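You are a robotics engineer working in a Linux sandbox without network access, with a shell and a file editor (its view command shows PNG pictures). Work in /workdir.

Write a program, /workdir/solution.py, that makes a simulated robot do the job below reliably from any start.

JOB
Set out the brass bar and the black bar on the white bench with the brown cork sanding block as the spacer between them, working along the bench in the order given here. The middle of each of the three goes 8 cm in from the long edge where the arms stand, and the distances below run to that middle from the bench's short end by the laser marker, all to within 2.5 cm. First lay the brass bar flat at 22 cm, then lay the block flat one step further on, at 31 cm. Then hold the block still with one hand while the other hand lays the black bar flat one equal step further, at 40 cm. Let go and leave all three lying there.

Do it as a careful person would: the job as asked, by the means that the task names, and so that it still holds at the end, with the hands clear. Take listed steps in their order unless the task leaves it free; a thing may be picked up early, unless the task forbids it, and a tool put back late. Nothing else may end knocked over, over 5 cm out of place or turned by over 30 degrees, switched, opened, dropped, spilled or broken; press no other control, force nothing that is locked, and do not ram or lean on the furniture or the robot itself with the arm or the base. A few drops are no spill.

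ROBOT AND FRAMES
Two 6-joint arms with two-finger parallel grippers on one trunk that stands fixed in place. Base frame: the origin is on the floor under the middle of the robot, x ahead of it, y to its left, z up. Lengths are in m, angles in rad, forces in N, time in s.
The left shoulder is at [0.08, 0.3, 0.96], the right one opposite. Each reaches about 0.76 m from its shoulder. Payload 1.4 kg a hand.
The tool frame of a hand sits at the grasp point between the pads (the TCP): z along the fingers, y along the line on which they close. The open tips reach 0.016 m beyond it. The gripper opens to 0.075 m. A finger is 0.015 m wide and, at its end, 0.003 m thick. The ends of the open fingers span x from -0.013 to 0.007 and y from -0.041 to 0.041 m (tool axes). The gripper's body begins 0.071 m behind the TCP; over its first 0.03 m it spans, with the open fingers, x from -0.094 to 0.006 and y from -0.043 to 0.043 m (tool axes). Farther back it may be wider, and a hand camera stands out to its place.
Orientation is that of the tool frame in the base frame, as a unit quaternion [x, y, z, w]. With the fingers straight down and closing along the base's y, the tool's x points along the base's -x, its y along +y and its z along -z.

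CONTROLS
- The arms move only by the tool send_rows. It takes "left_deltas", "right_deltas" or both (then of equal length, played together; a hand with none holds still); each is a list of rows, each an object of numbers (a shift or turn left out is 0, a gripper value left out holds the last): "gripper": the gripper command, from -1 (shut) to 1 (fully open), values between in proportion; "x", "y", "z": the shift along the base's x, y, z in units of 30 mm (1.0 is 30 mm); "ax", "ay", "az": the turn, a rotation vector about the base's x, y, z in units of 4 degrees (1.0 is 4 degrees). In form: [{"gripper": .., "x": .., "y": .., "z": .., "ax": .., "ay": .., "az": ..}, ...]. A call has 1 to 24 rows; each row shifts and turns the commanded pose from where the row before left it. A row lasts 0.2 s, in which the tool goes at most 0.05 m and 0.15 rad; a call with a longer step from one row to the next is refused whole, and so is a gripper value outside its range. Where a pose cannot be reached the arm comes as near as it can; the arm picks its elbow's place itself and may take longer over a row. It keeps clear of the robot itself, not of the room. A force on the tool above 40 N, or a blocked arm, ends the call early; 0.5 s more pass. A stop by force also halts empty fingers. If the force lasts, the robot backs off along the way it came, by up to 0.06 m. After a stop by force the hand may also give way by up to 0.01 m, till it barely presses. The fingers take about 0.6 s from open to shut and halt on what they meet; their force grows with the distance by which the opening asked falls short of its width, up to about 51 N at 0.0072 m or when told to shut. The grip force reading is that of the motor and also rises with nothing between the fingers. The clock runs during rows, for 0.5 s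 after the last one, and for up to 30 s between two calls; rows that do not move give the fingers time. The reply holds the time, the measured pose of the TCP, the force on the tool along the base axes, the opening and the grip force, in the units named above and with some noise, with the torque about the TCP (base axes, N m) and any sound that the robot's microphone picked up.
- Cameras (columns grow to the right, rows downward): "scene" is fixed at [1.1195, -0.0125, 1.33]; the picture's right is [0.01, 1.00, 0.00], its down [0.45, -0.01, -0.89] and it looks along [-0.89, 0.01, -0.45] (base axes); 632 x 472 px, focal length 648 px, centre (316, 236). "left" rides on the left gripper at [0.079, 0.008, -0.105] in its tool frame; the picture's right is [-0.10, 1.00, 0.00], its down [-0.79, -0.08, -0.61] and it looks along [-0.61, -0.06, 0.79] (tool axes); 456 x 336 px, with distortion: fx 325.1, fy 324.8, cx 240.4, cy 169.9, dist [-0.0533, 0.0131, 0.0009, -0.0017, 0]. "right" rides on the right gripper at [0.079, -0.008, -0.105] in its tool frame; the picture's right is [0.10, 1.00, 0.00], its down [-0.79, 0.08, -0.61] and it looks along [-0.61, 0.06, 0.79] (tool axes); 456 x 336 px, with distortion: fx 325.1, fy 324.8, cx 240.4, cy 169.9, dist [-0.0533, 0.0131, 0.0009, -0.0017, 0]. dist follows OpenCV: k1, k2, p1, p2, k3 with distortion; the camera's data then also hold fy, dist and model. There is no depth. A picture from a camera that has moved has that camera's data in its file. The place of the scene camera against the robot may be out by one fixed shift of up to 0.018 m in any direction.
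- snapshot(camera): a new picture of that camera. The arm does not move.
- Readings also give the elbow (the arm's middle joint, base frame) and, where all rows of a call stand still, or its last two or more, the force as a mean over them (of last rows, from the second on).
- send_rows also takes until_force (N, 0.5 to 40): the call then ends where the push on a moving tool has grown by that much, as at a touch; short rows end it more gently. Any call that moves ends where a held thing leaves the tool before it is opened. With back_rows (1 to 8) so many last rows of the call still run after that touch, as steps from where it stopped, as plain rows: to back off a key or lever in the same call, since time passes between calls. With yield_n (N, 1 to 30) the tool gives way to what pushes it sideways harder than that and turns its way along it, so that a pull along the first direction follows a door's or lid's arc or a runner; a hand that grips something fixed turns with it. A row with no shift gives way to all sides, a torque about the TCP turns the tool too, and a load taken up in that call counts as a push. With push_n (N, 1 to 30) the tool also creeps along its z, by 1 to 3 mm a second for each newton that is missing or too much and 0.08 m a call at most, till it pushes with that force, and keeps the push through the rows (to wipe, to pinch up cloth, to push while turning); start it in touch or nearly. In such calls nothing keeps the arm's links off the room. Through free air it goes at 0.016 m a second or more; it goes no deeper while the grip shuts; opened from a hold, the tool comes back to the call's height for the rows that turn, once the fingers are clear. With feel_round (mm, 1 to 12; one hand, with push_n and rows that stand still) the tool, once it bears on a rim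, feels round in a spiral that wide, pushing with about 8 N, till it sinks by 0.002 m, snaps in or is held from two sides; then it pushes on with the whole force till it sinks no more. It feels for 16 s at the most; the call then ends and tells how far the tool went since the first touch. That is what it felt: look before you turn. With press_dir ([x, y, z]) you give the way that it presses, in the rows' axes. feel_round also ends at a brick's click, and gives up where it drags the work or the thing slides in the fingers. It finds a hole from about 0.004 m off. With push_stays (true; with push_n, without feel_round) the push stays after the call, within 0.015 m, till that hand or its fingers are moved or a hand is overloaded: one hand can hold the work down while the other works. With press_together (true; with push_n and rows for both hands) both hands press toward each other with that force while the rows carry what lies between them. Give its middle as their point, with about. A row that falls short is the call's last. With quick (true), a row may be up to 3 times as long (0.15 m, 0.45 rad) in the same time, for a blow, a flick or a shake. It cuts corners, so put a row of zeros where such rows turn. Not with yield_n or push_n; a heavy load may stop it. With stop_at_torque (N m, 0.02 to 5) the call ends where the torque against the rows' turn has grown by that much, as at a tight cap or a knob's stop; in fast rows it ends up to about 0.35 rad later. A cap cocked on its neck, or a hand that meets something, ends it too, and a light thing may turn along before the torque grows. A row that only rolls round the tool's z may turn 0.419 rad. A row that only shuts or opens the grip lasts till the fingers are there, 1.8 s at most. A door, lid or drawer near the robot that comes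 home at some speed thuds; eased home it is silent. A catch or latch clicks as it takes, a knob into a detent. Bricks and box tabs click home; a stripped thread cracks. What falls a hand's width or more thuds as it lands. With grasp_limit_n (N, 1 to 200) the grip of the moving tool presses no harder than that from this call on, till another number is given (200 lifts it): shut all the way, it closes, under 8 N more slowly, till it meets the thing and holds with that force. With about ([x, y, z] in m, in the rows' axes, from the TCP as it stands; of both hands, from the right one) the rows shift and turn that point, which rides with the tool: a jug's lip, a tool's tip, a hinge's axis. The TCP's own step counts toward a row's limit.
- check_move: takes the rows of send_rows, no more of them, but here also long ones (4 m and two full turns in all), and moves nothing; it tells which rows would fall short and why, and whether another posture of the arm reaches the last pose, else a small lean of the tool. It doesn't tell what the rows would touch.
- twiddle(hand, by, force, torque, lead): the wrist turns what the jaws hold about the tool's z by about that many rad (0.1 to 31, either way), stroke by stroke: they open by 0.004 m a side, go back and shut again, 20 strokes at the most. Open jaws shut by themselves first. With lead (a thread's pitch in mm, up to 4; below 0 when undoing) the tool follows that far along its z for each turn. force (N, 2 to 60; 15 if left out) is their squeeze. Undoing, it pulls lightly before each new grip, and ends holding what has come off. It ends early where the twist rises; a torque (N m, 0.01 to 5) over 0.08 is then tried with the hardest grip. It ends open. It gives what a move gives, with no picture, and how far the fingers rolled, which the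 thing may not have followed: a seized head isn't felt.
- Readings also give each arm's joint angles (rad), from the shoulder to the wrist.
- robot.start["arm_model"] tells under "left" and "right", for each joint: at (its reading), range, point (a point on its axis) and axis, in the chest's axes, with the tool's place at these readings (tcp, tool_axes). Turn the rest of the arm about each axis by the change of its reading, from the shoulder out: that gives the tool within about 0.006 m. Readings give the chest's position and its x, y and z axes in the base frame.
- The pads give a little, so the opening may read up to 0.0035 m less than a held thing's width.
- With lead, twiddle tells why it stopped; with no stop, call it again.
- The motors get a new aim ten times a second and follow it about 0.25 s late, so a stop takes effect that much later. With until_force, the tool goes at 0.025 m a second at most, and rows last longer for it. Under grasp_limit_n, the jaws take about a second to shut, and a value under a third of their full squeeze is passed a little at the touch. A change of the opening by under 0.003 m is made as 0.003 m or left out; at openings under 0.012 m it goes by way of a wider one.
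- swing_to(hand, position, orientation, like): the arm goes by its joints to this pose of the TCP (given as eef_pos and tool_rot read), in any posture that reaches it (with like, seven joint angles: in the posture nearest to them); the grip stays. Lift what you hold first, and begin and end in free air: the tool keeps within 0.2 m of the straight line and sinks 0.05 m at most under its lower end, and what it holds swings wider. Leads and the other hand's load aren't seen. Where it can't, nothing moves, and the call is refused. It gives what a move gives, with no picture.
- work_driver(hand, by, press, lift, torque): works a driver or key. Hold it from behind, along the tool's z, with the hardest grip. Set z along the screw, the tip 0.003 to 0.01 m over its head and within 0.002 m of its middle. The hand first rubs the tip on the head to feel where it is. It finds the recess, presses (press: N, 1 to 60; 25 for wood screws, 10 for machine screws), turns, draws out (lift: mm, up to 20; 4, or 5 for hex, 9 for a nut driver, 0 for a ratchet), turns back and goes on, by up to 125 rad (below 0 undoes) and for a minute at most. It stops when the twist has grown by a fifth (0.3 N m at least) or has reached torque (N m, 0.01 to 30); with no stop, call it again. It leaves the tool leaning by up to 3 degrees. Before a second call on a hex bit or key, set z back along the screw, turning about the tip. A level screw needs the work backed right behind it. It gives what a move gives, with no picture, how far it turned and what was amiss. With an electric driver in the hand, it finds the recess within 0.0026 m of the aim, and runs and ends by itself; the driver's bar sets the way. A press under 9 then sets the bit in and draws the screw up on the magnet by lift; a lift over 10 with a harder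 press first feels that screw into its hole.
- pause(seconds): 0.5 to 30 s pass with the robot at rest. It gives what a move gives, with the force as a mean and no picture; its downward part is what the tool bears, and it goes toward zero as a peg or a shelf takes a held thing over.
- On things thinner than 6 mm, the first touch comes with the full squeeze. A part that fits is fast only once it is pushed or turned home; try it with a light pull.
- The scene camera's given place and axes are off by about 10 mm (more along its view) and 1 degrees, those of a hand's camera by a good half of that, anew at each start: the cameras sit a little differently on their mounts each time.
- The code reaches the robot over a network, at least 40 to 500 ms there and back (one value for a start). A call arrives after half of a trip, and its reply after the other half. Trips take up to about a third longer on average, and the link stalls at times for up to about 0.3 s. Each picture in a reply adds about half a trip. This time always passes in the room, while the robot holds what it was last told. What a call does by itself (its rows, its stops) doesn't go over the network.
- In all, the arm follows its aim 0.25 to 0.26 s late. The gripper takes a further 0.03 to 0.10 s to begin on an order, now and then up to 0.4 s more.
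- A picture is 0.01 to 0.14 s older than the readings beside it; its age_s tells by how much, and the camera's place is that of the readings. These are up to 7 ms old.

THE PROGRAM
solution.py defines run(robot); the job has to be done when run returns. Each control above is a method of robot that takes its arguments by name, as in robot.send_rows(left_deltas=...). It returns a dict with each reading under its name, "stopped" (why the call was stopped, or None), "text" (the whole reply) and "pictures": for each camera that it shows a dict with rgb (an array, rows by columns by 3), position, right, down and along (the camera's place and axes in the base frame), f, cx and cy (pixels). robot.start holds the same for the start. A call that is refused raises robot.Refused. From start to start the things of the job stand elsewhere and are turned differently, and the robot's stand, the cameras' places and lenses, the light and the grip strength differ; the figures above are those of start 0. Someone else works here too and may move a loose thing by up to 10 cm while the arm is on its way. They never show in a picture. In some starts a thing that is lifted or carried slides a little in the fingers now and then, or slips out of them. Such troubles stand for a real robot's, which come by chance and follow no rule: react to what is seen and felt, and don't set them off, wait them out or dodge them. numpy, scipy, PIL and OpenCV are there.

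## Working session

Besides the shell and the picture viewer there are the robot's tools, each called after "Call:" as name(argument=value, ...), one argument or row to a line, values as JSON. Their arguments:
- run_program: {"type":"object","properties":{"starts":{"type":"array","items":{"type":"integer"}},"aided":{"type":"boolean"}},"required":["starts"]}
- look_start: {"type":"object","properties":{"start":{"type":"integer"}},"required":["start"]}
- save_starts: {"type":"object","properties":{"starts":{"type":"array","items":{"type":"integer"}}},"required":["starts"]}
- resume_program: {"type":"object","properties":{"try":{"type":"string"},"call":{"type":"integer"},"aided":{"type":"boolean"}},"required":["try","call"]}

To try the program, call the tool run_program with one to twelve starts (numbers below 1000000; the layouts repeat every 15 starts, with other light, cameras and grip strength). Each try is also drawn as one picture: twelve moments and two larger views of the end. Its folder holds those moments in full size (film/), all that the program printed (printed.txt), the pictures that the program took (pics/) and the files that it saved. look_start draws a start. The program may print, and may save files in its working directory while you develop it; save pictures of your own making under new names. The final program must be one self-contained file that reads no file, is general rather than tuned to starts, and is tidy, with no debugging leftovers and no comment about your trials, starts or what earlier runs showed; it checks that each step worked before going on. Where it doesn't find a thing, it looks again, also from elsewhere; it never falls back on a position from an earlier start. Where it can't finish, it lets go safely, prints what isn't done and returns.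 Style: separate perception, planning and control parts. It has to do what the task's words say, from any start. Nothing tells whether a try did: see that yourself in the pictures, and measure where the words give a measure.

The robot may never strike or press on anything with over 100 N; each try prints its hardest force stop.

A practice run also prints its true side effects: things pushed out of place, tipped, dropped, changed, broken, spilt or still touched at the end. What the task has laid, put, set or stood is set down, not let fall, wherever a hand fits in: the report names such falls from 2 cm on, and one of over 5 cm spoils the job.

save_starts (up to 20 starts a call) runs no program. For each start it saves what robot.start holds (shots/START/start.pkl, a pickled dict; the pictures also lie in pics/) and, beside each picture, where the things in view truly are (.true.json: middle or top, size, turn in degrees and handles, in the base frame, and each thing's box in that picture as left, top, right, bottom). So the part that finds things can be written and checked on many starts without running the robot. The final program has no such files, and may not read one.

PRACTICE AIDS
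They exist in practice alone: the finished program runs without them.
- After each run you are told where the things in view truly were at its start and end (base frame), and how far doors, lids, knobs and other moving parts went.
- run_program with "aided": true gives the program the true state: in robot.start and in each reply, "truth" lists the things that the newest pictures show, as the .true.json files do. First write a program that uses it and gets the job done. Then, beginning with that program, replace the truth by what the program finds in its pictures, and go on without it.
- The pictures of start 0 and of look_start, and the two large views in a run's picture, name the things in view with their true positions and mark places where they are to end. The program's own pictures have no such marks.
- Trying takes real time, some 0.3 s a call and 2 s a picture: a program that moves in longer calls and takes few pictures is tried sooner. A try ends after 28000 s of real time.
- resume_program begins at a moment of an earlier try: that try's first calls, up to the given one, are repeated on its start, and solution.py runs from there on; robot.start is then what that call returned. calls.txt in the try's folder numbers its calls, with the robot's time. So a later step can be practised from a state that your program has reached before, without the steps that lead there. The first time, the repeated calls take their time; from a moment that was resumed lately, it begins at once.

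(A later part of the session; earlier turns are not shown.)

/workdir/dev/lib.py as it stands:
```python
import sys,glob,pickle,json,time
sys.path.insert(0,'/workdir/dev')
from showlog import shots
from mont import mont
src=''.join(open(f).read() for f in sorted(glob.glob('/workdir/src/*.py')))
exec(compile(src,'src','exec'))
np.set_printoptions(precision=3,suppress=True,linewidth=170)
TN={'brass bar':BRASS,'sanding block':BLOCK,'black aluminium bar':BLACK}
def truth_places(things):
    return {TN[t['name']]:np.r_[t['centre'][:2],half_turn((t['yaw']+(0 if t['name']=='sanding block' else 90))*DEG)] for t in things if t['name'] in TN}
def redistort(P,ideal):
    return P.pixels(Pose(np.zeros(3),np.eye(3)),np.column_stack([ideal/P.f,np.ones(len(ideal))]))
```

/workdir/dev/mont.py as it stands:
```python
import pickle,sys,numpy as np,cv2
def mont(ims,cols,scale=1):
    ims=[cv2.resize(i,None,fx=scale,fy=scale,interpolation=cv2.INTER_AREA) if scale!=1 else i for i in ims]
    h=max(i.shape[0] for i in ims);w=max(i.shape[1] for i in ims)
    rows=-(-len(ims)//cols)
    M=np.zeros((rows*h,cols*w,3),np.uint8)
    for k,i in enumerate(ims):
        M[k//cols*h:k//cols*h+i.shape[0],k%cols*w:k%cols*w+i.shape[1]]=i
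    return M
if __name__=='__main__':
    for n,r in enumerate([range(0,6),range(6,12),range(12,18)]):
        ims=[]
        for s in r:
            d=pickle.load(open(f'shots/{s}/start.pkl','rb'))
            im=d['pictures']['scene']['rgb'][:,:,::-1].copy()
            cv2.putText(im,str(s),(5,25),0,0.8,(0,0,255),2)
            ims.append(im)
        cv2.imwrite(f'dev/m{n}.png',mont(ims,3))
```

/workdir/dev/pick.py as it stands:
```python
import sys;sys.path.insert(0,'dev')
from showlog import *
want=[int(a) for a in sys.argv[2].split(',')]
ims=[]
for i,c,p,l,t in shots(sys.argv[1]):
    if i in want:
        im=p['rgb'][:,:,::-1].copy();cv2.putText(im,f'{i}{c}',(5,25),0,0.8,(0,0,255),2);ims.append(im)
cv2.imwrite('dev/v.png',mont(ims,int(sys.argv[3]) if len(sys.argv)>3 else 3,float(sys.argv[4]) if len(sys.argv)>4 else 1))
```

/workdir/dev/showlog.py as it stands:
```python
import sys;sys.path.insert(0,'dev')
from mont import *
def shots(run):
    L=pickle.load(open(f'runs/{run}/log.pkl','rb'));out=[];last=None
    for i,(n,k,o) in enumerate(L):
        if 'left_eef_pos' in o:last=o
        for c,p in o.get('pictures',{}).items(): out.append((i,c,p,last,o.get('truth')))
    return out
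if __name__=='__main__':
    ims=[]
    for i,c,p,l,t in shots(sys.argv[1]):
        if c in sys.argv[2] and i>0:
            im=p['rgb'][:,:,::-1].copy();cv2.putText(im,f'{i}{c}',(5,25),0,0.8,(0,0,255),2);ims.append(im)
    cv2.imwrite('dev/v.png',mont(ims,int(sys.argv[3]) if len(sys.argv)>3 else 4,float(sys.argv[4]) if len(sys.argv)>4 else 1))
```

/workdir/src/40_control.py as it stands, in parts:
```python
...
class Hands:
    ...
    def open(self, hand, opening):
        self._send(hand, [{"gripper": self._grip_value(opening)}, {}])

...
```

```bash
cd /workdir && cut -c1-235 runs/008_start14/trace.txt | awk '/^4[2-9] /{f=1} f' | head -100
```

```text
42 58.9 free_hands/rest/travel/move left n 9 cmd [-109.3  187.2   28.6] got [-106.4  186.6   26.2] true [302.7 299.3 994.7] lean 5 F [-2.2, -0.5, -2.1] w 0.0746 0.0  
43 run/work/check_row/look/look {'camera': 'scene'}
      seen [358.8 331.9  -0.2 872.9] [9, 8] cork 1 [636. 111.  -0.] e[11. -3. -0.] | brass1 [440. 104.   0.] e[ 9. -3. -1.] | black1 [ 600. -106.    0.] e[ 9. -4.  0.] hints ['black bar']
44 63.0 look_at/look_from/travel/move left n 13 cmd [ 250.4 -185.4  -26.6] got [ 245.5 -183.9  -24.1] true [545.7 112.1 977.6] lean 39 F [-1.5, 2.0, 0.2] w 0.0746 0.0  
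45 find/look_at/look_from/look/look {'camera': 'left'}
      seen [358.7 332.   -0.2 873. ] [9, 8] cork 1 [636. 111.  -0.] e[11. -3. -0.] hints ['black bar']
46 lay/transfer/pick_up/look/look {'camera': 'scene'}
      seen [358.8 331.9  -0.2 873.1] [10, 9] cork 1 [636. 111.  -0.] e[11. -3. -0.] | brass1 [440. 104.   0.] e[ 9. -3. -1.] | black1 [ 600. -106.    0.] e[ 9. -4.  0.] hints ['black bar']
47 66.4 transfer/pick_up/take/move left n 6 cmd [ 88.3  -3.5 -42.6] got [ 85.2  -7.1 -54.4] true [634.  106.6 924.4] lean 39 F [-0.3, -0.8, 0.9] w 0.0746 0.1  
48 transfer/pick_up/take/look/look {'camera': 'left'}
      seen [358.8 331.9  -0.2 873.1] [10, 9]  hints ['black bar']
>>> the cork block is no longer under the hand
49 68.1 free_hands/rest/travel/move left n 2 cmd [-2.7 -0.3 17.7] got [ 2.  -0.6  4. ] true [635.7 105.8 928.7] lean 39 F [2.4, -1.0, -2.7] w 0.0746 0.1  
50 72.1 free_hands/rest/travel/move left n 16 cmd [-336.   191.    77.4] got [-340.3  192.2   82.3] true [ 295.5  301.2 1002.1] lean 5 F [-1.7, -1.1, -4.9] w 0.0746 0.0  
51 run/work/check_row/look/look {'camera': 'scene'}
      seen [358.7 331.9  -0.2 873. ] [11, 10] cork 1 [465. 170. -32.] e[10. -3. -0.] | brass0 [440. 104.   1.] e[ 9. -3. -0.] | black1 [ 600. -106.    0.] e[ 9. -4.  0.] hints ['black bar']
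52 75.8 look_at/look_from/travel/move left n 10 cmd [ 116.6 -193.1  -46.2] got [ 120.6 -190.9  -38.1] true [413.  106.4 967.9] lean 21 F [-4.2, 3.6, -1.7] w 0.0746 0.0  
53 find/look_at/look_from/look/look {'camera': 'left'}
      seen [359.2 332.2  -0.2 872.8] [11, 11] cork 1 [465. 170. -32.] e[10. -3. -0.] | brass1 [440. 105.   0.] e[ 9. -2. -1.] hints ['black bar']
54 78.6 look_at/look_from/travel/move left n 7 cmd [-8.4 97.3 17.4] got [-7.6 93.2 17.5] true [407.1 202.9 986.7] lean 30 F [4.0, -1.6, 2.2] w 0.0746 0.0  
55 find/look_at/look_from/look/look {'camera': 'left'}
      seen [360.4 332.1  -0.2 872. ] [12, 11] cork 1 [465. 170. -32.] e[10. -3. -0.] | brass1 [441. 104.   0.] e[10. -3. -1.] hints ['black bar']
56 lay/transfer/pick_up/look/look {'camera': 'scene'}
      seen [360.3 332.2  -0.1 872.3] [13, 12] cork 1 [466. 170. -32.] e[11. -3. -0.] | brass0 [441. 105.   0.] e[10. -2. -1.] | black1 [ 602. -106.    0.] e[11. -4.  0.] hints ['black bar']
57 81.7 transfer/pick_up/take/move left n 5 cmd [ 58.  -33.4 -53.1] got [ 54.7 -27.2 -52.4] true [462.6 176.5 936.9] lean 30 F [-4.8, 2.4, -1.6] w 0.0746 0.0  
58 transfer/pick_up/take/look/look {'camera': 'left'}
      seen [360.1 332.3  -0.1 872.1] [13, 12] cork 0 [465. 171. -32.] e[10. -2. -0.] | brass1 [441. 105.   0.] e[10. -2. -1.] hints ['black bar']
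59 83.4 transfer/pick_up/take/move left n 2 cmd [ 2.4 -7.3 -7.9] got [ 3.5 -9.6 -6.2] true [466.6 168.  929.8] lean 30 F [-1.8, 1.4, 0.7] w 0.0746 0.0  
60 84.4 pick_up/take/settle/move left n 1 cmd [-1.1  2.3 -1.7] got [ 0.2  1.  -1.6] true [466.8 169.  928.2] lean 30 F [-2.5, 0.1, 0.0] w 0.0746 0.0  
61 86.4 pick_up/take/lower/_push left n 6 cmd [ -1.3   1.3 -33.2] got [  0.9   0.4 -30.9] true [467.7 169.4 897.4] lean 30 F [1.8, -0.7, 2.8] w 0.0746 0.0  
62 87.8 transfer/pick_up/take/shut left n 2 cmd [0 0 0] got [-0.2  0.6 -0.6] true [467.5 170.  896.7] lean 30 F [-2.6, 1.0, 1.8] w 0.0611 55.8  
63 89.2 transfer/carry/move_level/move left n 2 cmd [ 2.4 -0.6 22.8] got [-2.2  0.7 10.8] true [465.4 170.6 907.3] lean 29 F [-2.8, 0.9, -3.3] w 0.0611 55.9  
64 90.2 transfer/carry/move_level/move left n 1 cmd [ 2.6 -0.9 10.3] got [ 2.7 -1.3  9.2] true [468.  169.3 916.7] lean 30 F [1.3, -1.0, -2.1] w 0.0611 55.9  
65 93.4 transfer/carry/move_level/move left n 12 cmd [ -24.2 -142.     2.6] got [ -20.9 -139.2   11.2] true [444.   24.7 926.3] lean 31 F [-7.9, 7.5, -2.8] w 0.0611 55.8  
66 94.4 transfer/carry/move_level/move left n 1 cmd [-3.3 -2.8 -8.6] got [-2.3 -2.1 -5.5] true [441.7  22.6 920.8] lean 30 F [-1.8, 1.4, 0.8] w 0.0611 55.6  
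67 96.4 transfer/set_down/lower/_push left n 6 cmd [ -1.   -0.7 -31.2] got [  2.   -3.3 -24. ] true [443.7  19.3 897.1] lean 31 F [0.2, 0.2, 2.7] w 0.0611 55.3  
68 97.4 set_down/lower/press/_push left n 1 cmd [ 0.  0. -5.] got [-0.2 -0.3 -0.2] true [443.5  19.  897. ] lean 31 F [1.2, -0.8, 6.4] w 0.0611 55.3  
69 98.8 set_down/release/release/open left n 2 cmd [0 0 0] got [ 0.   0.1 -2.8] true [443.5  19.1 894.1] lean 31 F [0.9, -0.4, 3.5] w 0.0749 0.0  
70 100.8 release/release/move_level/move left n 6 cmd [ 3.1 -3.  54.3] got [-0.2 -0.4 32.4] true [443.3  18.7 926.4] lean 30 F [-1.1, 1.9, -3.0] w 0.0749 0.0  
71 101.9 release/release/move_level/move left n 2 cmd [ 0.5  0.2 12.7] got [ 0.4 -0.9 14.1] true [443.7  17.8 940.7] lean 31 F [3.9, -1.5, -0.8] w 0.0749 0.0  
72 103.5 look_at/look_from/travel/move left n 4 cmd [-56.3   4.8  54.5] got [-55.4   8.   55.9] true [388.   25.3 995.4] lean 21 F [-5.3, 5.6, -5.1] w 0.0749 0.0  
73 find/look_at/look_from/look/look {'camera': 'left'}
      seen [361.2 332.2  -0.1 872.1] [13, 12] cork 1 [439.  17.   1.] e[10. -3. -0.] | brass1 [442. 104.   0.] e[11. -3. -1.] hints ['black bar']
>>> the cork block lies 31.5 cm from the end and 7.8 cm from the edge
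74 107.3 free_hands/rest/travel/move left n 12 cmd [-93.5 270.7   6.5] got [-91.7 266.4  12.4] true [ 301.5  295.5 1002.2] lean 6 F [4.6, -2.2, 2.2] w 0.0749 0.2  
75 run/work/check_row/look/look {'camera': 'scene'}
      seen [361.3 332.2  -0.1 872. ] [14, 13] cork 1 [439.  17.   1.] e[10. -3. -0.] | brass1 [442. 105.   1.] e[11. -2. -0.] | black1 [ 603. -106.    0.] e[12. -4.  0.] hints ['black bar']
76 111.4 look_at/look_from/travel/move right n 13 cmd [238.4 192.3 -54.2] got [236.2 193.  -51.2] true [ 541.  -105.4  944.7] lean 42 F [-0.1, -1.1, 0.7] w 0.0749 0.0  
77 find/look_at/look_from/look/look {'camera': 'right'}
      seen [360.9 332.8  -0.2 872.7] [14, 13] black1 [ 602. -106.   -0.] e[11. -4. -0.] hints ['black bar']
78 lay/lay_beside_held_block/pick_up/look/look {'camera': 'scene'}
      seen [360.9 332.9  -0.2 872.6] [15, 14] cork 1 [439.  17.   0.] e[10. -3. -1.] | brass1 [442. 105.   0.] e[11. -2. -1.] | black1 [ 602. -106.   -0.] e[11. -4. -0.] hints ['black bar']
79 114.2 lay_beside_held_block/pick_up/take/move right n 4 cmd [ 58.5   2.5 -19. ] got [ 58.4   5.5 -16.5] true [ 597.4 -102.5  922.5] lean 45 F [-7.1, -2.7, -0.6] w 0.0749 0.0  
80 lay_beside_held_block/pick_up/take/look/look {'camera': 'right'}
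      seen [360.7 333.1  -0.2 872.9] [15, 14] black0 [ 601. -106.   -0.] e[10. -4. -0.] hints ['black bar']
81 116.1 lay_beside_held_block/pick_up/take/move right n 3 cmd [  0.5  -6.4 -12.2] got [ 1.9 -4.6 -7.2] true [ 598.1 -103.7  917.3] lean 46 F [-1.0, 0.3, 2.3] w 0.04 0.0  
82 118.2 pick_up/take/lower/_push right n 6 cmd [ -1.1  -1.6 -34.9] got [  1.2  -2.4 -26.7] true [ 599.  -106.2  890.5] lean 45 F [-3.2, -1.4, 5.0] w 0.0398 0.0  
83 119.1 take/lower/press/_push right n 1 cmd [ 0.  0. -5.] got [ 0.2 -0.1 -0.2] true [ 599.2 -106.3  890.3] lean 46 F [1.5, 1.2, 8.2] w 0.0398 0.0  
84 120.5 lay_beside_held_block/pick_up/take/shut right n 2 cmd [0 0 0] got [2.3 4.9 0.2] true [ 601.5 -101.4  890.4] lean 47 F [-0.1, 2.2, 5.1] w 0.0117 56.0  
85 122.2 lay_beside_held_block/carry/move_level/move right n 3 cmd [ 4.9  4.  35. ] got [-0.7 -1.2 12.9] true [ 600.9 -102.6  903.4] lean 45 F [-6.2, -3.3, -1.5] w 0.0117 56.0  
86 123.2 lay_beside_held_block/carry/move_level/move right n 1 cmd [0.8 1.2 8.9] got [2.1 1.9 2.6] true [ 603.  -100.6  905.9] lean 46 F [2.0, 0.0, -2.2] w 0.0117 56.2  
87 126.8 lay_beside_held_block/carry/move_level/move right n 14 cmd [-165.9  -46.6    1.6] got [-163.4  -50.9    5.7] true [ 441.5 -151.6  916.5] lean 45 F [4.5, 2.7, 1.1] w 0.0117 56.3  
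88 127.8 lay_beside_held_block/carry/settle/move right n 1 cmd [-2.5  4.3 -4.1] got [-3.3  4.  -3. ] true [ 438.2 -147.6  913.5] lean 45 F [2.5, 1.9, 0.6] w 0.0117 55.6  
89 130.9 look_at/look_from/travel/move left n 12 cmd [  92.7 -272.9  -11.6] got [  89.8 -273.2   -9.1] true [384.   16.6 997.4] lean 20 F [-4.9, 5.9, -4.3] w 0.0749 0.0  
90 hold_block/look_at/look_from/look/look {'camera': 'left'}
      seen [361.3 332.9  -0.2 873. ] [15, 14] cork 1 [439.  17.   0.] e[10. -3. -1.] | brass1 [442. 105.   0.] e[11. -2. -1.] hints ['black bar']
91 133.4 lay_beside_held_block/hold_block/take/move left n 6 cmd [ 87.8   0.1 -60.9] got [ 84.6   1.7 -64.3] true [471.6  18.9 933.3] lean 16 F [1.8, -1.8, 0.3] w 0.0749 0.1  
92 lay_beside_held_block/hold_block/take/look/look {'camera': 'left'}
      seen [361.3 332.9  -0.2 873. ] [15, 14]  hints ['black bar', 'cork block']
>>> the cork block is no longer under the hand
93 136.0 free_hands/set_down/lower/_push right n 6 cmd [  0.4   0.1 -30.2] got [  3.7   2.  -17.9] true [ 441.9 -145.7  895.3] lean 47 F [1.4, -0.7, 3.8] w 0.0117 55.8  
94 137.0 set_down/lower/press/_push right n 1 cmd [ 0.  0. -5.] got [2.4 0.6 0.2] true [ 444.2 -145.1  895.4] lean 48 F [-1.0, -0.5, 6.8] w 0.0117 55.9  
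95 138.8 set_down/release/release/open right n 2 cmd [0 0 0] got [ 0.6 -0.3  1.1] true [ 444.8 -145.4  896.5] lean 48 F [0.6, -0.2, -0.2] w 0.0278 0.0  
96 140.6 release/release/move_level/move right n 5 cmd [ 6.3  2.1 40.4] got [-2.2 -1.2 17.7] true [ 442.8 -146.6  914.5] lean 48 F [-0.1, -0.7, -3.1] w 0.0278 0.1  
97 141.7 free_hands/rest/travel/move right n 2 cmd [-6.4 -0.1 27.9] got [-6.6 -0.9 28. ] true [ 436.4 -147.3  943. ] lean 48 F [0.7, -0.4, -4.0] w 0.0278 0.1  
98 144.3 free_hands/rest/travel/move right n 9 cmd [-136.8 -149.2   54.9] got [-137.3 -145.6   62.6] true [ 299.5 -296.2 1005.7] lean 6 F [-1.2, 0.7, -2.1] w 0.0278 0.0  
99 145.4 free_hands/rest/travel/move left n 2 cmd [-1.5 -0.1 18.1] got [-0.1 -0.1 11.7] true [475.2  18.6 935.9] lean 16 F [-4.1, 2.8, 0.5] w 0.0749 0.0  
100 149.0 free_hands/rest/travel/move left n 14 cmd [-179.1  274.9   65. ] got [-182.   273.3   60.4] true [296.7 298.1 992.1] lean 4 F [-1.7, -0.8, -3.6] w 0.0749 0.0  
101 run/work/check_row/look/look {'camera': 'scene'}
      seen [361.3 333.1  -0.2 872.9] [16, 15] black1 [ 445. -148.    0.] e[ 8. -4.  0.] | brass1 [439. 170. -35.] e[10. -1. -0.] hints ['cork block']
102 152.2 look_at/look_from/travel/move left n 8 cmd [ 117.8 -110.6  -36.4] got [ 119.3 -105.9  -27. ] true [415.1 192.3 969. ] lean 21 F [-3.5, 2.5, -3.3] w 0.0749 0.1  
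103 find/look_at/look_from/look/look {'camera': 'left'}
      seen [361.1 333.2  -0.2 873. ] [17, 15] brass1 [439. 170. -36.] e[10. -1. -1.] hints ['cork block']
>>> the brass bar has been moved to 16.3 cm from the end and 7.9 cm from the edge
104 153.9 look_at/look_from/travel/move left n 2 cmd [-11.8   2.6 -16.8] got [ -9.4  -0.8 -19.3] true [405.1 192.2 950.4] lean 30 F [4.9, -2.4, 0.9] w 0.0749 0.0  
105 find/look_at/look_from/look/look {'camera': 'left'}
      seen [361.5 333.3  -0.2 873. ] [18, 15] brass1 [439. 170. -36.] e[10. -1. -1.] hints ['cork block']
106 lay/transfer/pick_up/look/look {'camera': 'scene'}
      seen [361.5 333.5  -0.2 872.9] [19, 16] black1 [ 446. -148.    0.] e[ 9. -4.  0.] | brass1 [439. 170. -36.] e[10. -1. -1.] hints ['cork block']
107 156.4 transfer/pick_up/take/move left n 3 cmd [ 30.  -17.8 -30.9] got [ 25.2 -15.7 -31.5] true [430.7 175.  920. ] lean 30 F [-5.8, 2.1, -1.5] w 0.0749 0.2  
108 transfer/pick_up/take/look/look {'camera': 'left'}
      seen [361.8 333.6  -0.2 873. ] [20, 16] black0 [ 446. -148.    0.] e[ 9. -4.  0.] | brass1 [439. 170. -36.] e[10. -1. -1.] hints ['cork block']
109 158.1 transfer/pick_up/take/move left n 2 cmd [ 4.4 -2.8 -7.1] got [ 8.2 -3.2 -4. ] true [439.2 172.7 916.1] lean 30 F [-2.2, 0.8, 1.1] w 0.04 0.1  
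110 160.1 pick_up/take/lower/_push left n 6 cmd [ -3.8   0.4 -33.2] got [  0.4   0.2 -26.2] true [439.6 173.  890. ] lean 31 F [1.8, -0.7, 7.4] w 0.04 0.0  
111 161.1 take/lower/press/_push left n 1 cmd [ 0.  0. -5.] got [-0.1 -0.3 -0.3] true [439.5 172.7 889.7] lean 31 F [-1.0, 0.6, 8.8] w 0.04 0.0  
112 162.4 transfer/pick_up/take/shut left n 2 cmd [0 0 0] got [ 1.  -1.5  0.1] true [440.5 171.2 889.9] lean 31 F [-1.2, 0.5, 6.0] w 0.0117 56.0  
113 164.1 transfer/carry/move_level/move left n 3 cmd [ 5.5 -2.2 32.9] got [-2.6  0.6  9.4] true [438.  171.7 899. ] lean 29 F [-1.6, 1.6, -3.3] w 0.0117 56.0  
114 165.1 transfer/carry/move_level/move left n 1 cmd [ 3.  -0.8 11.7] got [ 3.  -1.3 12.1] true [440.8 170.5 911.3] lean 31 F [2.9, 0.2, -1.1] w 0.0117 56.0  
115 168.5 transfer/carry/move_level/move left n 13 cmd [  2.7 -53.1   0.9] got [  4.7 -52.6   9.2] true [443.  113.3 919.2] lean 31 F [-6.7, 5.7, -1.6] w 0.0117 56.9  
116 169.5 transfer/carry/move_level/move left n 1 cmd [-2.  -0.5 -8.3] got [-0.6 -1.  -4. ] true [442.5 112.2 915.2] lean 31 F [-3.8, 1.9, 0.3] w 0.0117 55.6  
```

View /workdir/runs/008_start14/film.png

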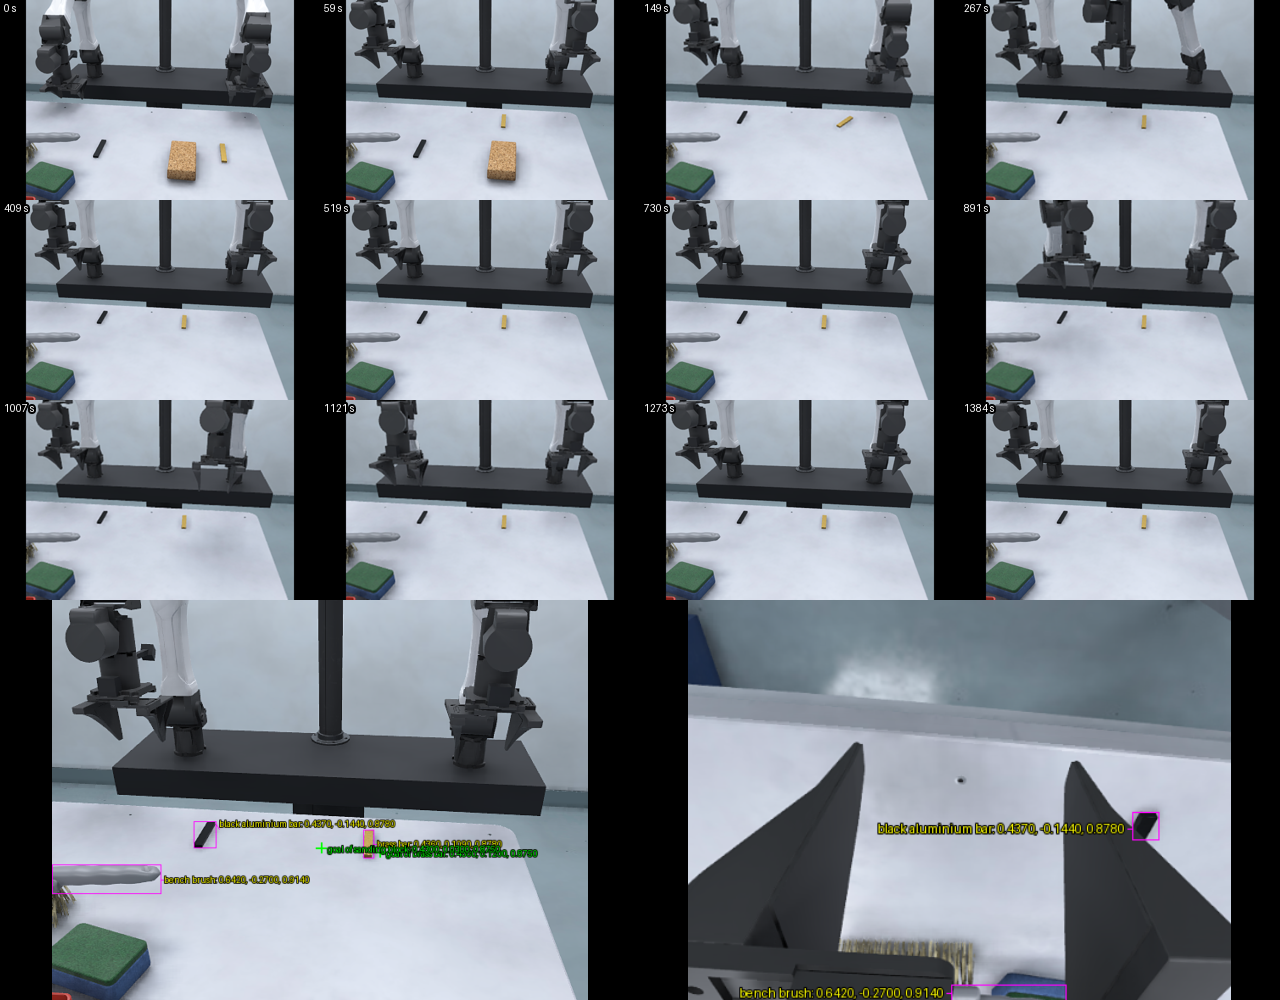

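```bash
cd /workdir && python3 dev/pick.py 008_start14 45,48,58,90,92,73 3; python3 - <<'EOF'
import pickle,numpy as np
L=pickle.load(open('/workdir/runs/008_start14/log.pkl','rb'))
for i in (47,48,49,50,51,91,92,93,98,99,100,101):
    n,k,o=L[i]
    print(i,n,o.get('left_eef_pos'),o.get('left_joint angles'),[(t['name'][:6],t['centre'],t['yaw']) for t in o.get('truth',[]) if 'sand' in t['name'] or 'brass' in t['name']])
print(L[100][2]['text']);print(L[50][2]['text'])
EOF
```

```text
47 send_rows [0.6283, 0.115, 0.9167] [0.368, 1.206, 0.0, 0.258, 1.105, 1.834, 0.272] [('brass ', [0.431, 0.107, 0.878], -89.0), ('sandin', [0.625, 0.114, 0.89], 0.0)]
48 snapshot None None [('brass ', [0.431, 0.107, 0.878], -89.0), ('sandin', [0.625, 0.114, 0.89], 0.0)]
49 send_rows [0.6303, 0.1144, 0.9207] [0.368, 1.201, 0.0, 0.26, 1.096, 1.834, 0.272] [('brass ', [0.431, 0.107, 0.878], -89.0), ('sandin', [0.625, 0.114, 0.89], 0.0)]
50 send_rows [0.29, 0.3066, 1.003] [-0.009, -0.002, 0.0, 1.735, 1.395, 1.593, -0.019] [('brass ', [0.431, 0.107, 0.878], -89.0), ('sandin', [0.455, 0.173, 0.89], -32.0)]
51 snapshot None None [('brass ', [0.431, 0.107, 0.878], -89.0), ('sandin', [0.455, 0.173, 0.89], -32.0)]
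91 send_rows [0.4682, 0.0307, 0.9307] [0.602, 1.066, 0.0, 0.391, 1.529, 1.772, 0.579] [('brass ', [0.431, 0.107, 0.878], -89.0), ('sandin', [0.429, 0.02, 0.89], 1.0)]
92 snapshot None None [('brass ', [0.431, 0.107, 0.878], -89.0), ('sandin', [0.429, 0.02, 0.89], 1.0)]
93 send_rows [0.4715, 0.0288, 0.9207] [0.602, 1.1, 0.0, 0.367, 1.524, 1.772, 0.579] [('brass ', [0.431, 0.107, 0.878], -89.0), ('sandin', [0.429, 0.02, 0.89], 1.0)]
98 send_rows [0.4709, 0.0296, 0.92] [0.602, 1.096, 0.0, 0.375, 1.522, 1.772, 0.579] [('brass ', [0.431, 0.107, 0.878], -89.0), ('sandin', [0.428, 0.021, 0.89], 1.0)]
99 send_rows [0.4708, 0.0295, 0.9317] [0.602, 1.072, 0.0, 0.377, 1.525, 1.772, 0.578] [('brass ', [0.431, 0.107, 0.878], -89.0), ('sandin', [0.427, 0.023, 0.89], 1.0)]
100 send_rows [0.2888, 0.3028, 0.9921] [0.012, 0.002, 0.0, 1.777, 1.363, 1.606, 0.002] [('brass ', [0.429, 0.171, 0.878], -125.0), ('sandin', [-0.047, 0.445, 0.015], 123.0)]
101 snapshot None None [('brass ', [0.429, 0.171, 0.878], -125.0), ('sandin', [-0.047, 0.445, 0.015], 123.0)]
time_s: 149.0
left_eef_pos: [0.2888, 0.3028, 0.9921]
left_tool_rot: [0.005, 1.0, 0.017, 0.001]
left_wrist_force: [-1.7, -0.8, -3.6]
left_wrist_torque: [0.0, -0.08, 0.05]
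left_gripper_width: 0.0749
left_finger_force: 0.0
left_joint angles: [0.012, 0.002, 0.0, 1.777, 1.363, 1.606, 0.002]
left_elbow: [0.081, 0.3, 1.224]
right_eef_pos: [0.2923, -0.2881, 1.0057]
right_tool_rot: [0.008, 0.998, 0.021, 0.061]
right_wrist_force: [-2.1, 1.0, -1.2]
right_wrist_torque: [-0.04, -0.02, -0.05]
right_gripper_width: 0.0278
right_finger_force: 0.0
right_joint angles: [0.016, -0.091, 0.0, 1.798, 1.312, 1.531, 0.035]
right_elbow: [0.0559, -0.3001, 1.2228]
left joints allow a turn about the tool's z of: [2.094, -2.094]
chest position: [-0.0001, 0.0, 0.96]
chest axes: [[1.0, 0.0, 0.0], [0.0, 1.0, 0.0], [0.0, 0.0, 1.0]]
heard: thud, thud
time_s: 72.1
left_eef_pos: [0.29, 0.3066, 1.003]
left_tool_rot: [0.005, 1.0, 0.011, 0.007]
left_wrist_force: [-1.7, -1.1, -4.9]
left_wrist_torque: [0.02, -0.03, 0.02]
left_gripper_width: 0.0746
left_finger_force: 0.0
left_joint angles: [-0.009, -0.002, 0.0, 1.735, 1.395, 1.593, -0.019]
left_elbow: [0.0789, 0.2999, 1.2237]
right_eef_pos: [0.2972, -0.2927, 0.9975]
right_tool_rot: [-0.004, 0.999, 0.028, 0.045]
right_wrist_force: [2.4, 0.7, 1.6]
right_wrist_torque: [-0.02, 0.03, -0.02]
right_gripper_width: 0.0749
right_finger_force: 0.0
right_joint angles: [-0.007, -0.045, 0.0, 1.791, 1.307, 1.513, -0.014]
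right_elbow: [0.0681, -0.3, 1.2241]
left joints allow a turn about the tool's z of: [2.094, -2.094]
chest position: [-0.0001, 0.0, 0.96]
chest axes: [[1.0, 0.0, 0.0], [0.0, 1.0, 0.0], [0.0, 0.0, 1.0]]
```

View /workdir/dev/v.png

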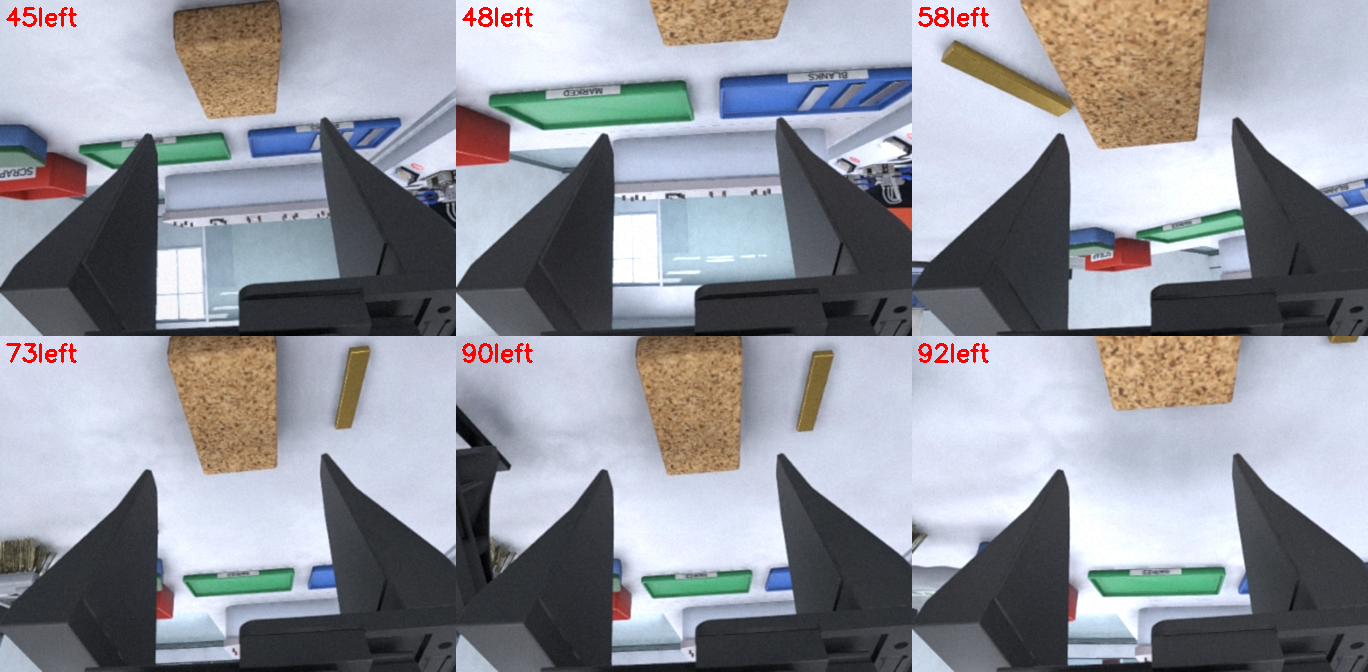

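```bash
cd /workdir && cat dev/t8.py; sed -n 95,106p runs/008_start14/calls.txt | cut -c1-200; python3 - <<'EOF'
import pickle,numpy as np,json
L=pickle.load(open('/workdir/runs/008_start14/log.pkl','rb'))
print(L[0][2]['arm_model']['left']['range'])
json.dump(L[100][1]['left_deltas'],open('/workdir/dev/rows100.json','w'))
rows=L[100][1]['left_deltas']
open('/workdir/solution.py','w').write('''
import numpy as np
ROWS=%r
def run(robot):
    for r in ROWS[:8]:
        o=robot.send_rows(left_deltas=[r])
        print({k:round(v,2) for k,v in r.items()},o['left_eef_pos'],o['left_joint angles'],o['left_wrist_force'],[(t['centre'],t['yaw']) for t in o.get('truth',[]) if 'sand' in t['name']])
        robot.snapshot(camera='scene');robot.snapshot(camera='left')
''' % rows)
EOF
```

```text
exec(open('dev/lib.py').read())
for run in sys.argv[1:]:
    L=pickle.load(open(f'runs/{run}/log.pkl','rb'));W=World(L[0][2])
    sh=shots(run)
    for i,c,p,l,t in sh:
        P=Picture(c,p);t0=time.time()
        if i==0 and c!='scene':W._absorb_fingertips(P,l[c+'_gripper_width']);continue
        seen=W.absorb(P,l);T=truth_places(t)
        print(i,c,f'{time.time()-t0:.2f}',W.x[W.at['bench']]*[1,1,57.3,1],list(W.edges_seen.values()),' | '.join(f"{n[:5]} {((W.place(n)-T[n])*[1000,1000,57.3]).round() if n in T else 'NT'} {int(seen[n])}" for n in seen),list(W.hints));W.hints={}
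95 138.8 s send_rows
96 140.6 s send_rows
97 141.7 s send_rows
98 144.3 s send_rows
99 145.4 s send_rows
100 149.0 s send_rows
101 149.3 s snapshot
102 152.2 s send_rows
103 152.5 s snapshot
104 153.9 s send_rows
105 154.2 s snapshot
106 154.7 s snapshot
[[-2.58309, 3.01942], [-1.53589, 2.05949], [0.0, 0.0], [0.03491, 3.05433], [-1.53589, 1.53589], [0.03491, 3.10669], [-2.05949, 2.05949]]
```

Call:
resume_program(
  try="008_start14",
  call=99,
  aided=true,
)

```text
start 14: the program ran to its end; ended at 160 s after 24 calls; force stops 0; side effects: none; picture: runs/009_start14/film.png
truly, at the start (base frame, m): brass bar middle [0.573, 0.214, 0.878], turned -90.0 degrees; sanding block middle [0.625, 0.114, 0.89], turned 0.0 degrees; black aluminium bar middle [0.591, -0.102, 0.878], turned -90.0 degrees; bench brush middle [0.642, -0.27, 0.914], turned -87.0 degrees; sponge middle [0.73, -0.17, 0.891]
truly, at the end (base frame, m): brass bar middle [0.431, 0.107, 0.878], turned -89.0 degrees; sanding block middle [0.425, 0.024, 0.89], turned 1.0 degrees; black aluminium bar middle [0.437, -0.144, 0.878], turned -90.0 degrees; bench brush middle [0.642, -0.27, 0.914], turned -87.0 degrees
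{'x': -0.07, 'y': 0.11, 'z': 0.03, 'ax': -0.01, 'ay': 0.04, 'az': -0.0} [0.4749, 0.0274, 0.9413] [0.6, 0.983, 0.0, 0.51, 1.428, 1.77, 0.578] [3.3, -3.5, 2.3] [([0.426, 0.023, 0.89], 1.0)]
{'x': -0.22, 'y': 0.34, 'z': 0.08, 'ax': -0.02, 'ay': 0.12, 'az': -0.0} [0.4676, 0.0385, 0.9395] [0.59, 0.92, 0.0, 0.635, 1.395, 1.766, 0.571] [3.7, -2.3, 0.1] [([0.425, 0.024, 0.89], 1.0)]
{'x': -0.36, 'y': 0.55, 'z': 0.13, 'ax': -0.03, 'ay': 0.2, 'az': -0.0} [0.4539, 0.0575, 0.9349] [0.567, 0.808, 0.0, 0.855, 1.316, 1.751, 0.546] [0.7, 0.1, -1.4] [([0.425, 0.024, 0.89], 1.0)]
{'x': -0.47, 'y': 0.73, 'z': 0.17, 'ax': -0.04, 'ay': 0.26, 'az': -0.0} [0.4372, 0.08, 0.9397] [0.543, 0.698, 0.0, 1.025, 1.281, 1.74, 0.525] [4.8, -4.6, 0.1] [([0.425, 0.024, 0.89], 1.0)]
{'x': -0.57, 'y': 0.87, 'z': 0.21, 'ax': -0.05, 'ay': 0.31, 'az': -0.0} [0.4238, 0.1062, 0.951] [0.497, 0.583, 0.0, 1.168, 1.251, 1.714, 0.48] [3.5, -3.2, 1.0] [([0.425, 0.024, 0.89], 1.0)]
{'x': -0.63, 'y': 0.97, 'z': 0.23, 'ax': -0.06, 'ay': 0.35, 'az': -0.0} [0.4063, 0.136, 0.9591] [0.447, 0.469, 0.0, 1.311, 1.232, 1.689, 0.433] [6.6, -4.3, 2.5] [([0.425, 0.024, 0.89], 1.0)]
{'x': -0.66, 'y': 1.02, 'z': 0.24, 'ax': -0.06, 'ay': 0.37, 'az': -0.0} [0.3878, 0.1672, 0.9651] [0.386, 0.37, 0.0, 1.429, 1.23, 1.67, 0.374] [6.6, -4.0, 2.1] [([0.425, 0.024, 0.89], 1.0)]
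{'x': -0.66, 'y': 1.02, 'z': 0.24, 'ax': -0.06, 'ay': 0.37, 'az': -0.0} [0.3669, 0.1999, 0.9735] [0.318, 0.265, 0.0, 1.536, 1.243, 1.653, 0.304] [5.2, -2.7, 2.4] [([0.425, 0.024, 0.89], 1.0)]
```

```bash
cd /workdir && ls runs/009_start14/pics | head -50; python3 - <<'EOF'
import cv2,glob,sys,numpy as np
sys.path.insert(0,'dev')
from mont import mont
S=sorted(glob.glob('runs/009_start14/pics/*scene.png'))[-8:];Lf=sorted(glob.glob('runs/009_start14/pics/*left.png'))[-8:]
ims=[cv2.resize(cv2.imread(f)[120:330,180:460],(456,336),interpolation=cv2.INTER_CUBIC) for f in S[:3]]+[cv2.imread(f) for f in Lf[:3]]
cv2.imwrite('dev/v.png',mont(ims,3,1))
EOF
```

```text
124_scene.json
124_scene.png
125_left.json
125_left.png
127_scene.json
127_scene.png
128_left.json
128_left.png
130_scene.json
130_scene.png
131_left.json
131_left.png
133_scene.json
133_scene.png
134_left.json
134_left.png
136_scene.json
136_scene.png
137_left.json
137_left.png
139_scene.json
139_scene.png
140_left.json
140_left.png
142_scene.json
142_scene.png
143_left.json
143_left.png
145_scene.json
145_scene.png
146_left.json
146_left.png
```

View /workdir/dev/v.png

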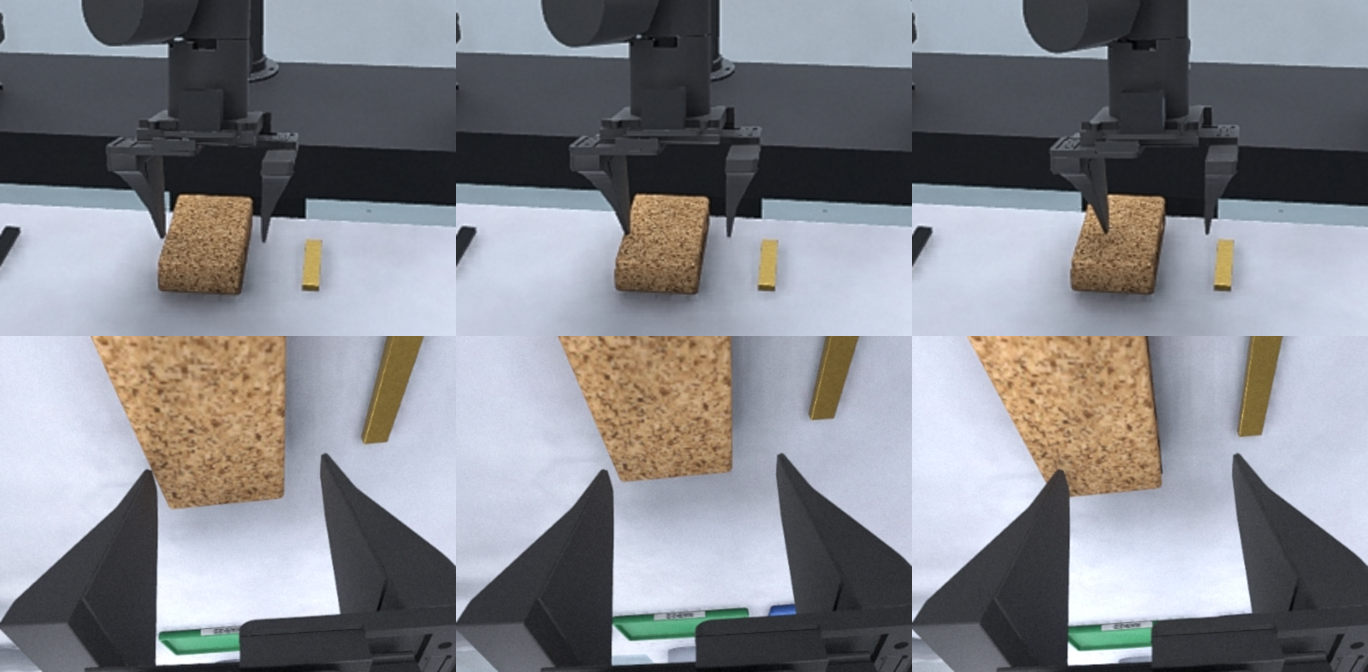

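```bash
cd /workdir && cat > solution.py <<'EOF'
import numpy as np,pickle
def run(robot):
    L=[]
    for i in range(10):
        s=robot.snapshot(camera='left');p=s['pictures']['left'];L.append(dict(p))
        print(np.round(p['position'],4),np.round(p['along'],3),p.get('age_s'),[(t['centre'],t['yaw']) for t in s.get('truth',[]) if 'sand' in t['name']])
        if i%2:
            o=robot.pause(seconds=0.5)
            print(o['time_s'],o['left_eef_pos'],o['left_joint angles'],o['left_wrist_force'])
    pickle.dump(L,open('L.pkl','wb'))
EOF
```

```text
(no output)
```

Call:
resume_program(
  try="008_start14",
  call=91,
  aided=true,
)

```text
start 14: the program ran to its end; ended at 144 s after 15 calls; force stops 0; side effects: black is still touched; sander is still touched; picture: runs/010_start14/film.png
truly, at the start (base frame, m): brass bar middle [0.573, 0.214, 0.878], turned -90.0 degrees; sanding block middle [0.625, 0.114, 0.89], turned 0.0 degrees; black aluminium bar middle [0.591, -0.102, 0.878], turned -90.0 degrees; bench brush middle [0.642, -0.27, 0.914], turned -87.0 degrees; sponge middle [0.73, -0.17, 0.891]
truly, at the end (base frame, m): brass bar middle [0.431, 0.107, 0.878], turned -89.0 degrees; white bench top top [0.7, -0.29, 0.875], turned -90.0 degrees; sanding block middle [0.428, 0.02, 0.89], turned 1.0 degrees; black aluminium bar middle [0.429, -0.147, 0.896], turned -89.0 degrees; bench brush middle [0.642, -0.27, 0.914], turned -87.0 degrees; sponge middle [0.73, -0.17, 0.891]; marked-parts tray middle [0.84, -0.01, 0.881], turned -90.0 degrees; scrap tin middle [0.85, -0.2, 0.9], turned -87.0 degrees; blanks tray middle [0.84, 0.21, 0.881], turned -90.0 degrees; steel bar middle [0.842, 0.21, 0.882], turned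 -90.0 degrees; steel bar middle [0.84, 0.245, 0.882], turned -88.0 degrees
[0.3676 0.0315 1.0055] [ 0.772  0.    -0.636] 0.121 [([0.429, 0.02, 0.89], 1.0)]
[0.3682 0.0311 1.0009] [ 0.765  0.005 -0.644] 0.12 [([0.429, 0.02, 0.89], 1.0)]
135.6 [0.4714, 0.0288, 0.923] [0.602, 1.093, 0.0, 0.37, 1.524, 1.772, 0.579] [5.9, -5.0, 0.3]
[0.3698 0.0302 1.0049] [ 0.781 -0.006 -0.624] 0.105 [([0.429, 0.02, 0.89], 1.0)]
[0.3699 0.0302 1.005 ] [ 0.781 -0.007 -0.624] 0.093 [([0.429, 0.02, 0.89], 1.0)]
137.7 [0.4709, 0.0291, 0.9212] [0.602, 1.093, 0.0, 0.377, 1.522, 1.772, 0.579] [6.4, -5.0, -0.2]
[0.3696 0.0303 1.004 ] [ 0.778 -0.004 -0.628] 0.091 [([0.428, 0.02, 0.89], 1.0)]
[0.3696 0.0303 1.004 ] [ 0.779 -0.004 -0.628] 0.093 [([0.428, 0.02, 0.89], 1.0)]
139.8 [0.471, 0.0292, 0.9213] [0.602, 1.093, 0.0, 0.377, 1.52, 1.772, 0.579] [6.1, -4.9, -0.9]
[0.3697 0.0303 1.004 ] [ 0.779 -0.004 -0.627] 0.101 [([0.428, 0.02, 0.89], 1.0)]
[0.3697 0.0303 1.004 ] [ 0.779 -0.004 -0.627] 0.09 [([0.428, 0.02, 0.89], 1.0)]
141.9 [0.471, 0.0292, 0.9214] [0.602, 1.093, 0.0, 0.377, 1.52, 1.772, 0.579] [5.0, -4.6, -0.5]
[0.3697 0.0304 1.0041] [ 0.779 -0.004 -0.627] 0.121 [([0.428, 0.02, 0.89], 1.0)]
[0.3697 0.0304 1.0041] [ 0.779 -0.004 -0.627] 0.099 [([0.428, 0.02, 0.89], 1.0)]
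144.0 [0.4711, 0.0293, 0.9215] [0.602, 1.091, 0.0, 0.379, 1.52, 1.772, 0.579] [5.1, -5.3, -0.1]
```

```bash
cd /workdir && python3 - <<'EOF'
import cv2,glob,sys,numpy as np,pickle
sys.path.insert(0,'dev')
from mont import mont
L=pickle.load(open(sorted(glob.glob('runs/*/L.pkl'))[-1],'rb'))
cv2.imwrite('dev/v.png',mont([p['rgb'][:,:,::-1].copy() for p in L],5,0.6))
EOF
```

```text
(no output)
```

View /workdir/dev/v.png

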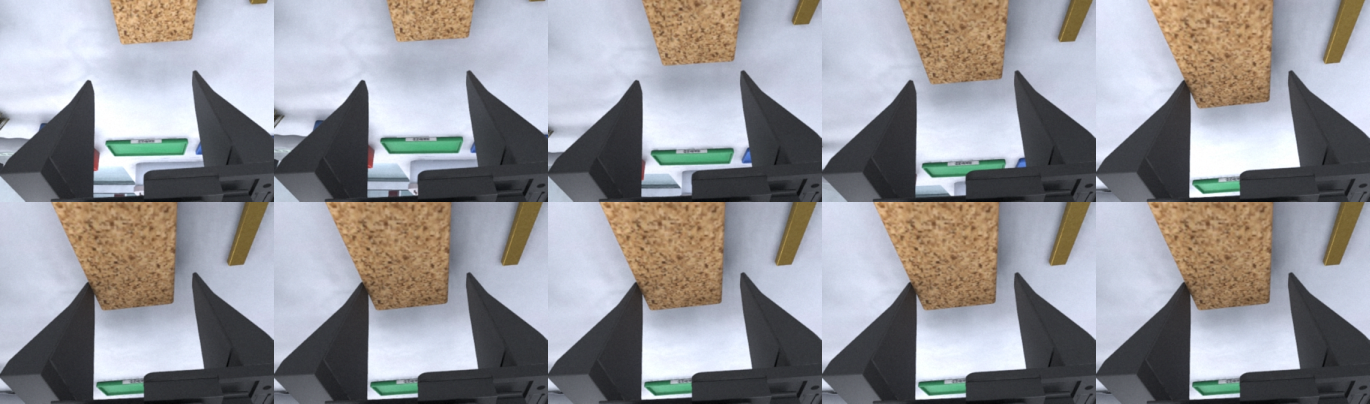

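```bash
cd /workdir && cat > solution.py <<'EOF'
import numpy as np,pickle
def run(robot):
    L=[]
    for i in range(8):
        s=robot.snapshot(camera='scene');p=s['pictures']['scene'];L.append(dict(p))
        if i%2:
            o=robot.pause(seconds=0.5)
            print(o['time_s'],o['left_eef_pos'],o['left_joint angles'],o['left_wrist_force'],o['left_elbow'])
    pickle.dump(L,open('L.pkl','wb'))
EOF
```

```text
(no output)
```

Call:
resume_program(
  try="008_start14",
  call=91,
  aided=true,
)

```text
start 14: the program ran to its end; ended at 142 s after 12 calls; force stops 0; side effects: black is still touched; sander is still touched; picture: runs/011_start14/film.png
truly, at the start (base frame, m): brass bar middle [0.573, 0.214, 0.878], turned -90.0 degrees; sanding block middle [0.625, 0.114, 0.89], turned 0.0 degrees; black aluminium bar middle [0.591, -0.102, 0.878], turned -90.0 degrees; bench brush middle [0.642, -0.27, 0.914], turned -87.0 degrees; sponge middle [0.73, -0.17, 0.891]
truly, at the end (base frame, m): brass bar middle [0.431, 0.107, 0.878], turned -89.0 degrees; white bench top top [0.7, -0.29, 0.875], turned -90.0 degrees; sanding block middle [0.428, 0.02, 0.89], turned 1.0 degrees; black aluminium bar middle [0.429, -0.147, 0.896], turned -89.0 degrees; bench brush middle [0.642, -0.27, 0.914], turned -87.0 degrees; sponge middle [0.73, -0.17, 0.891]; marked-parts tray middle [0.84, -0.01, 0.881], turned -90.0 degrees; scrap tin middle [0.85, -0.2, 0.9], turned -87.0 degrees; blanks tray middle [0.84, 0.21, 0.881], turned -90.0 degrees; steel bar middle [0.842, 0.21, 0.882], turned -90.0 degrees; steel bar middle [0.84, 0.245, 0.882], turned -88.0 degrees
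135.6 [0.4715, 0.0287, 0.923] [0.602, 1.093, 0.0, 0.37, 1.524, 1.772, 0.579] [6.3, -5.0, 0.5] [0.27, 0.156, 1.0809]
137.7 [0.4707, 0.0291, 0.9214] [0.602, 1.093, 0.0, 0.377, 1.522, 1.772, 0.579] [6.6, -5.1, -0.6] [0.27, 0.156, 1.0809]
139.8 [0.4708, 0.0292, 0.9215] [0.602, 1.093, 0.0, 0.377, 1.52, 1.772, 0.579] [5.5, -4.6, 0.7] [0.27, 0.1558, 1.082]
142.0 [0.4708, 0.0292, 0.9216] [0.602, 1.093, 0.0, 0.377, 1.52, 1.772, 0.579] [7.0, -4.8, 0.3] [0.27, 0.1558, 1.082]
```

```bash
cd /workdir && python3 - <<'EOF'
import cv2,glob,sys,numpy as np,pickle
sys.path.insert(0,'dev')
from mont import mont
L=pickle.load(open(sorted(glob.glob('runs/*/L.pkl'))[-1],'rb'))
cv2.imwrite('dev/v.png',mont([p['rgb'][0:330,150:530,::-1].copy() for p in L],4,0.95))
EOF
```

```text
(no output)
```

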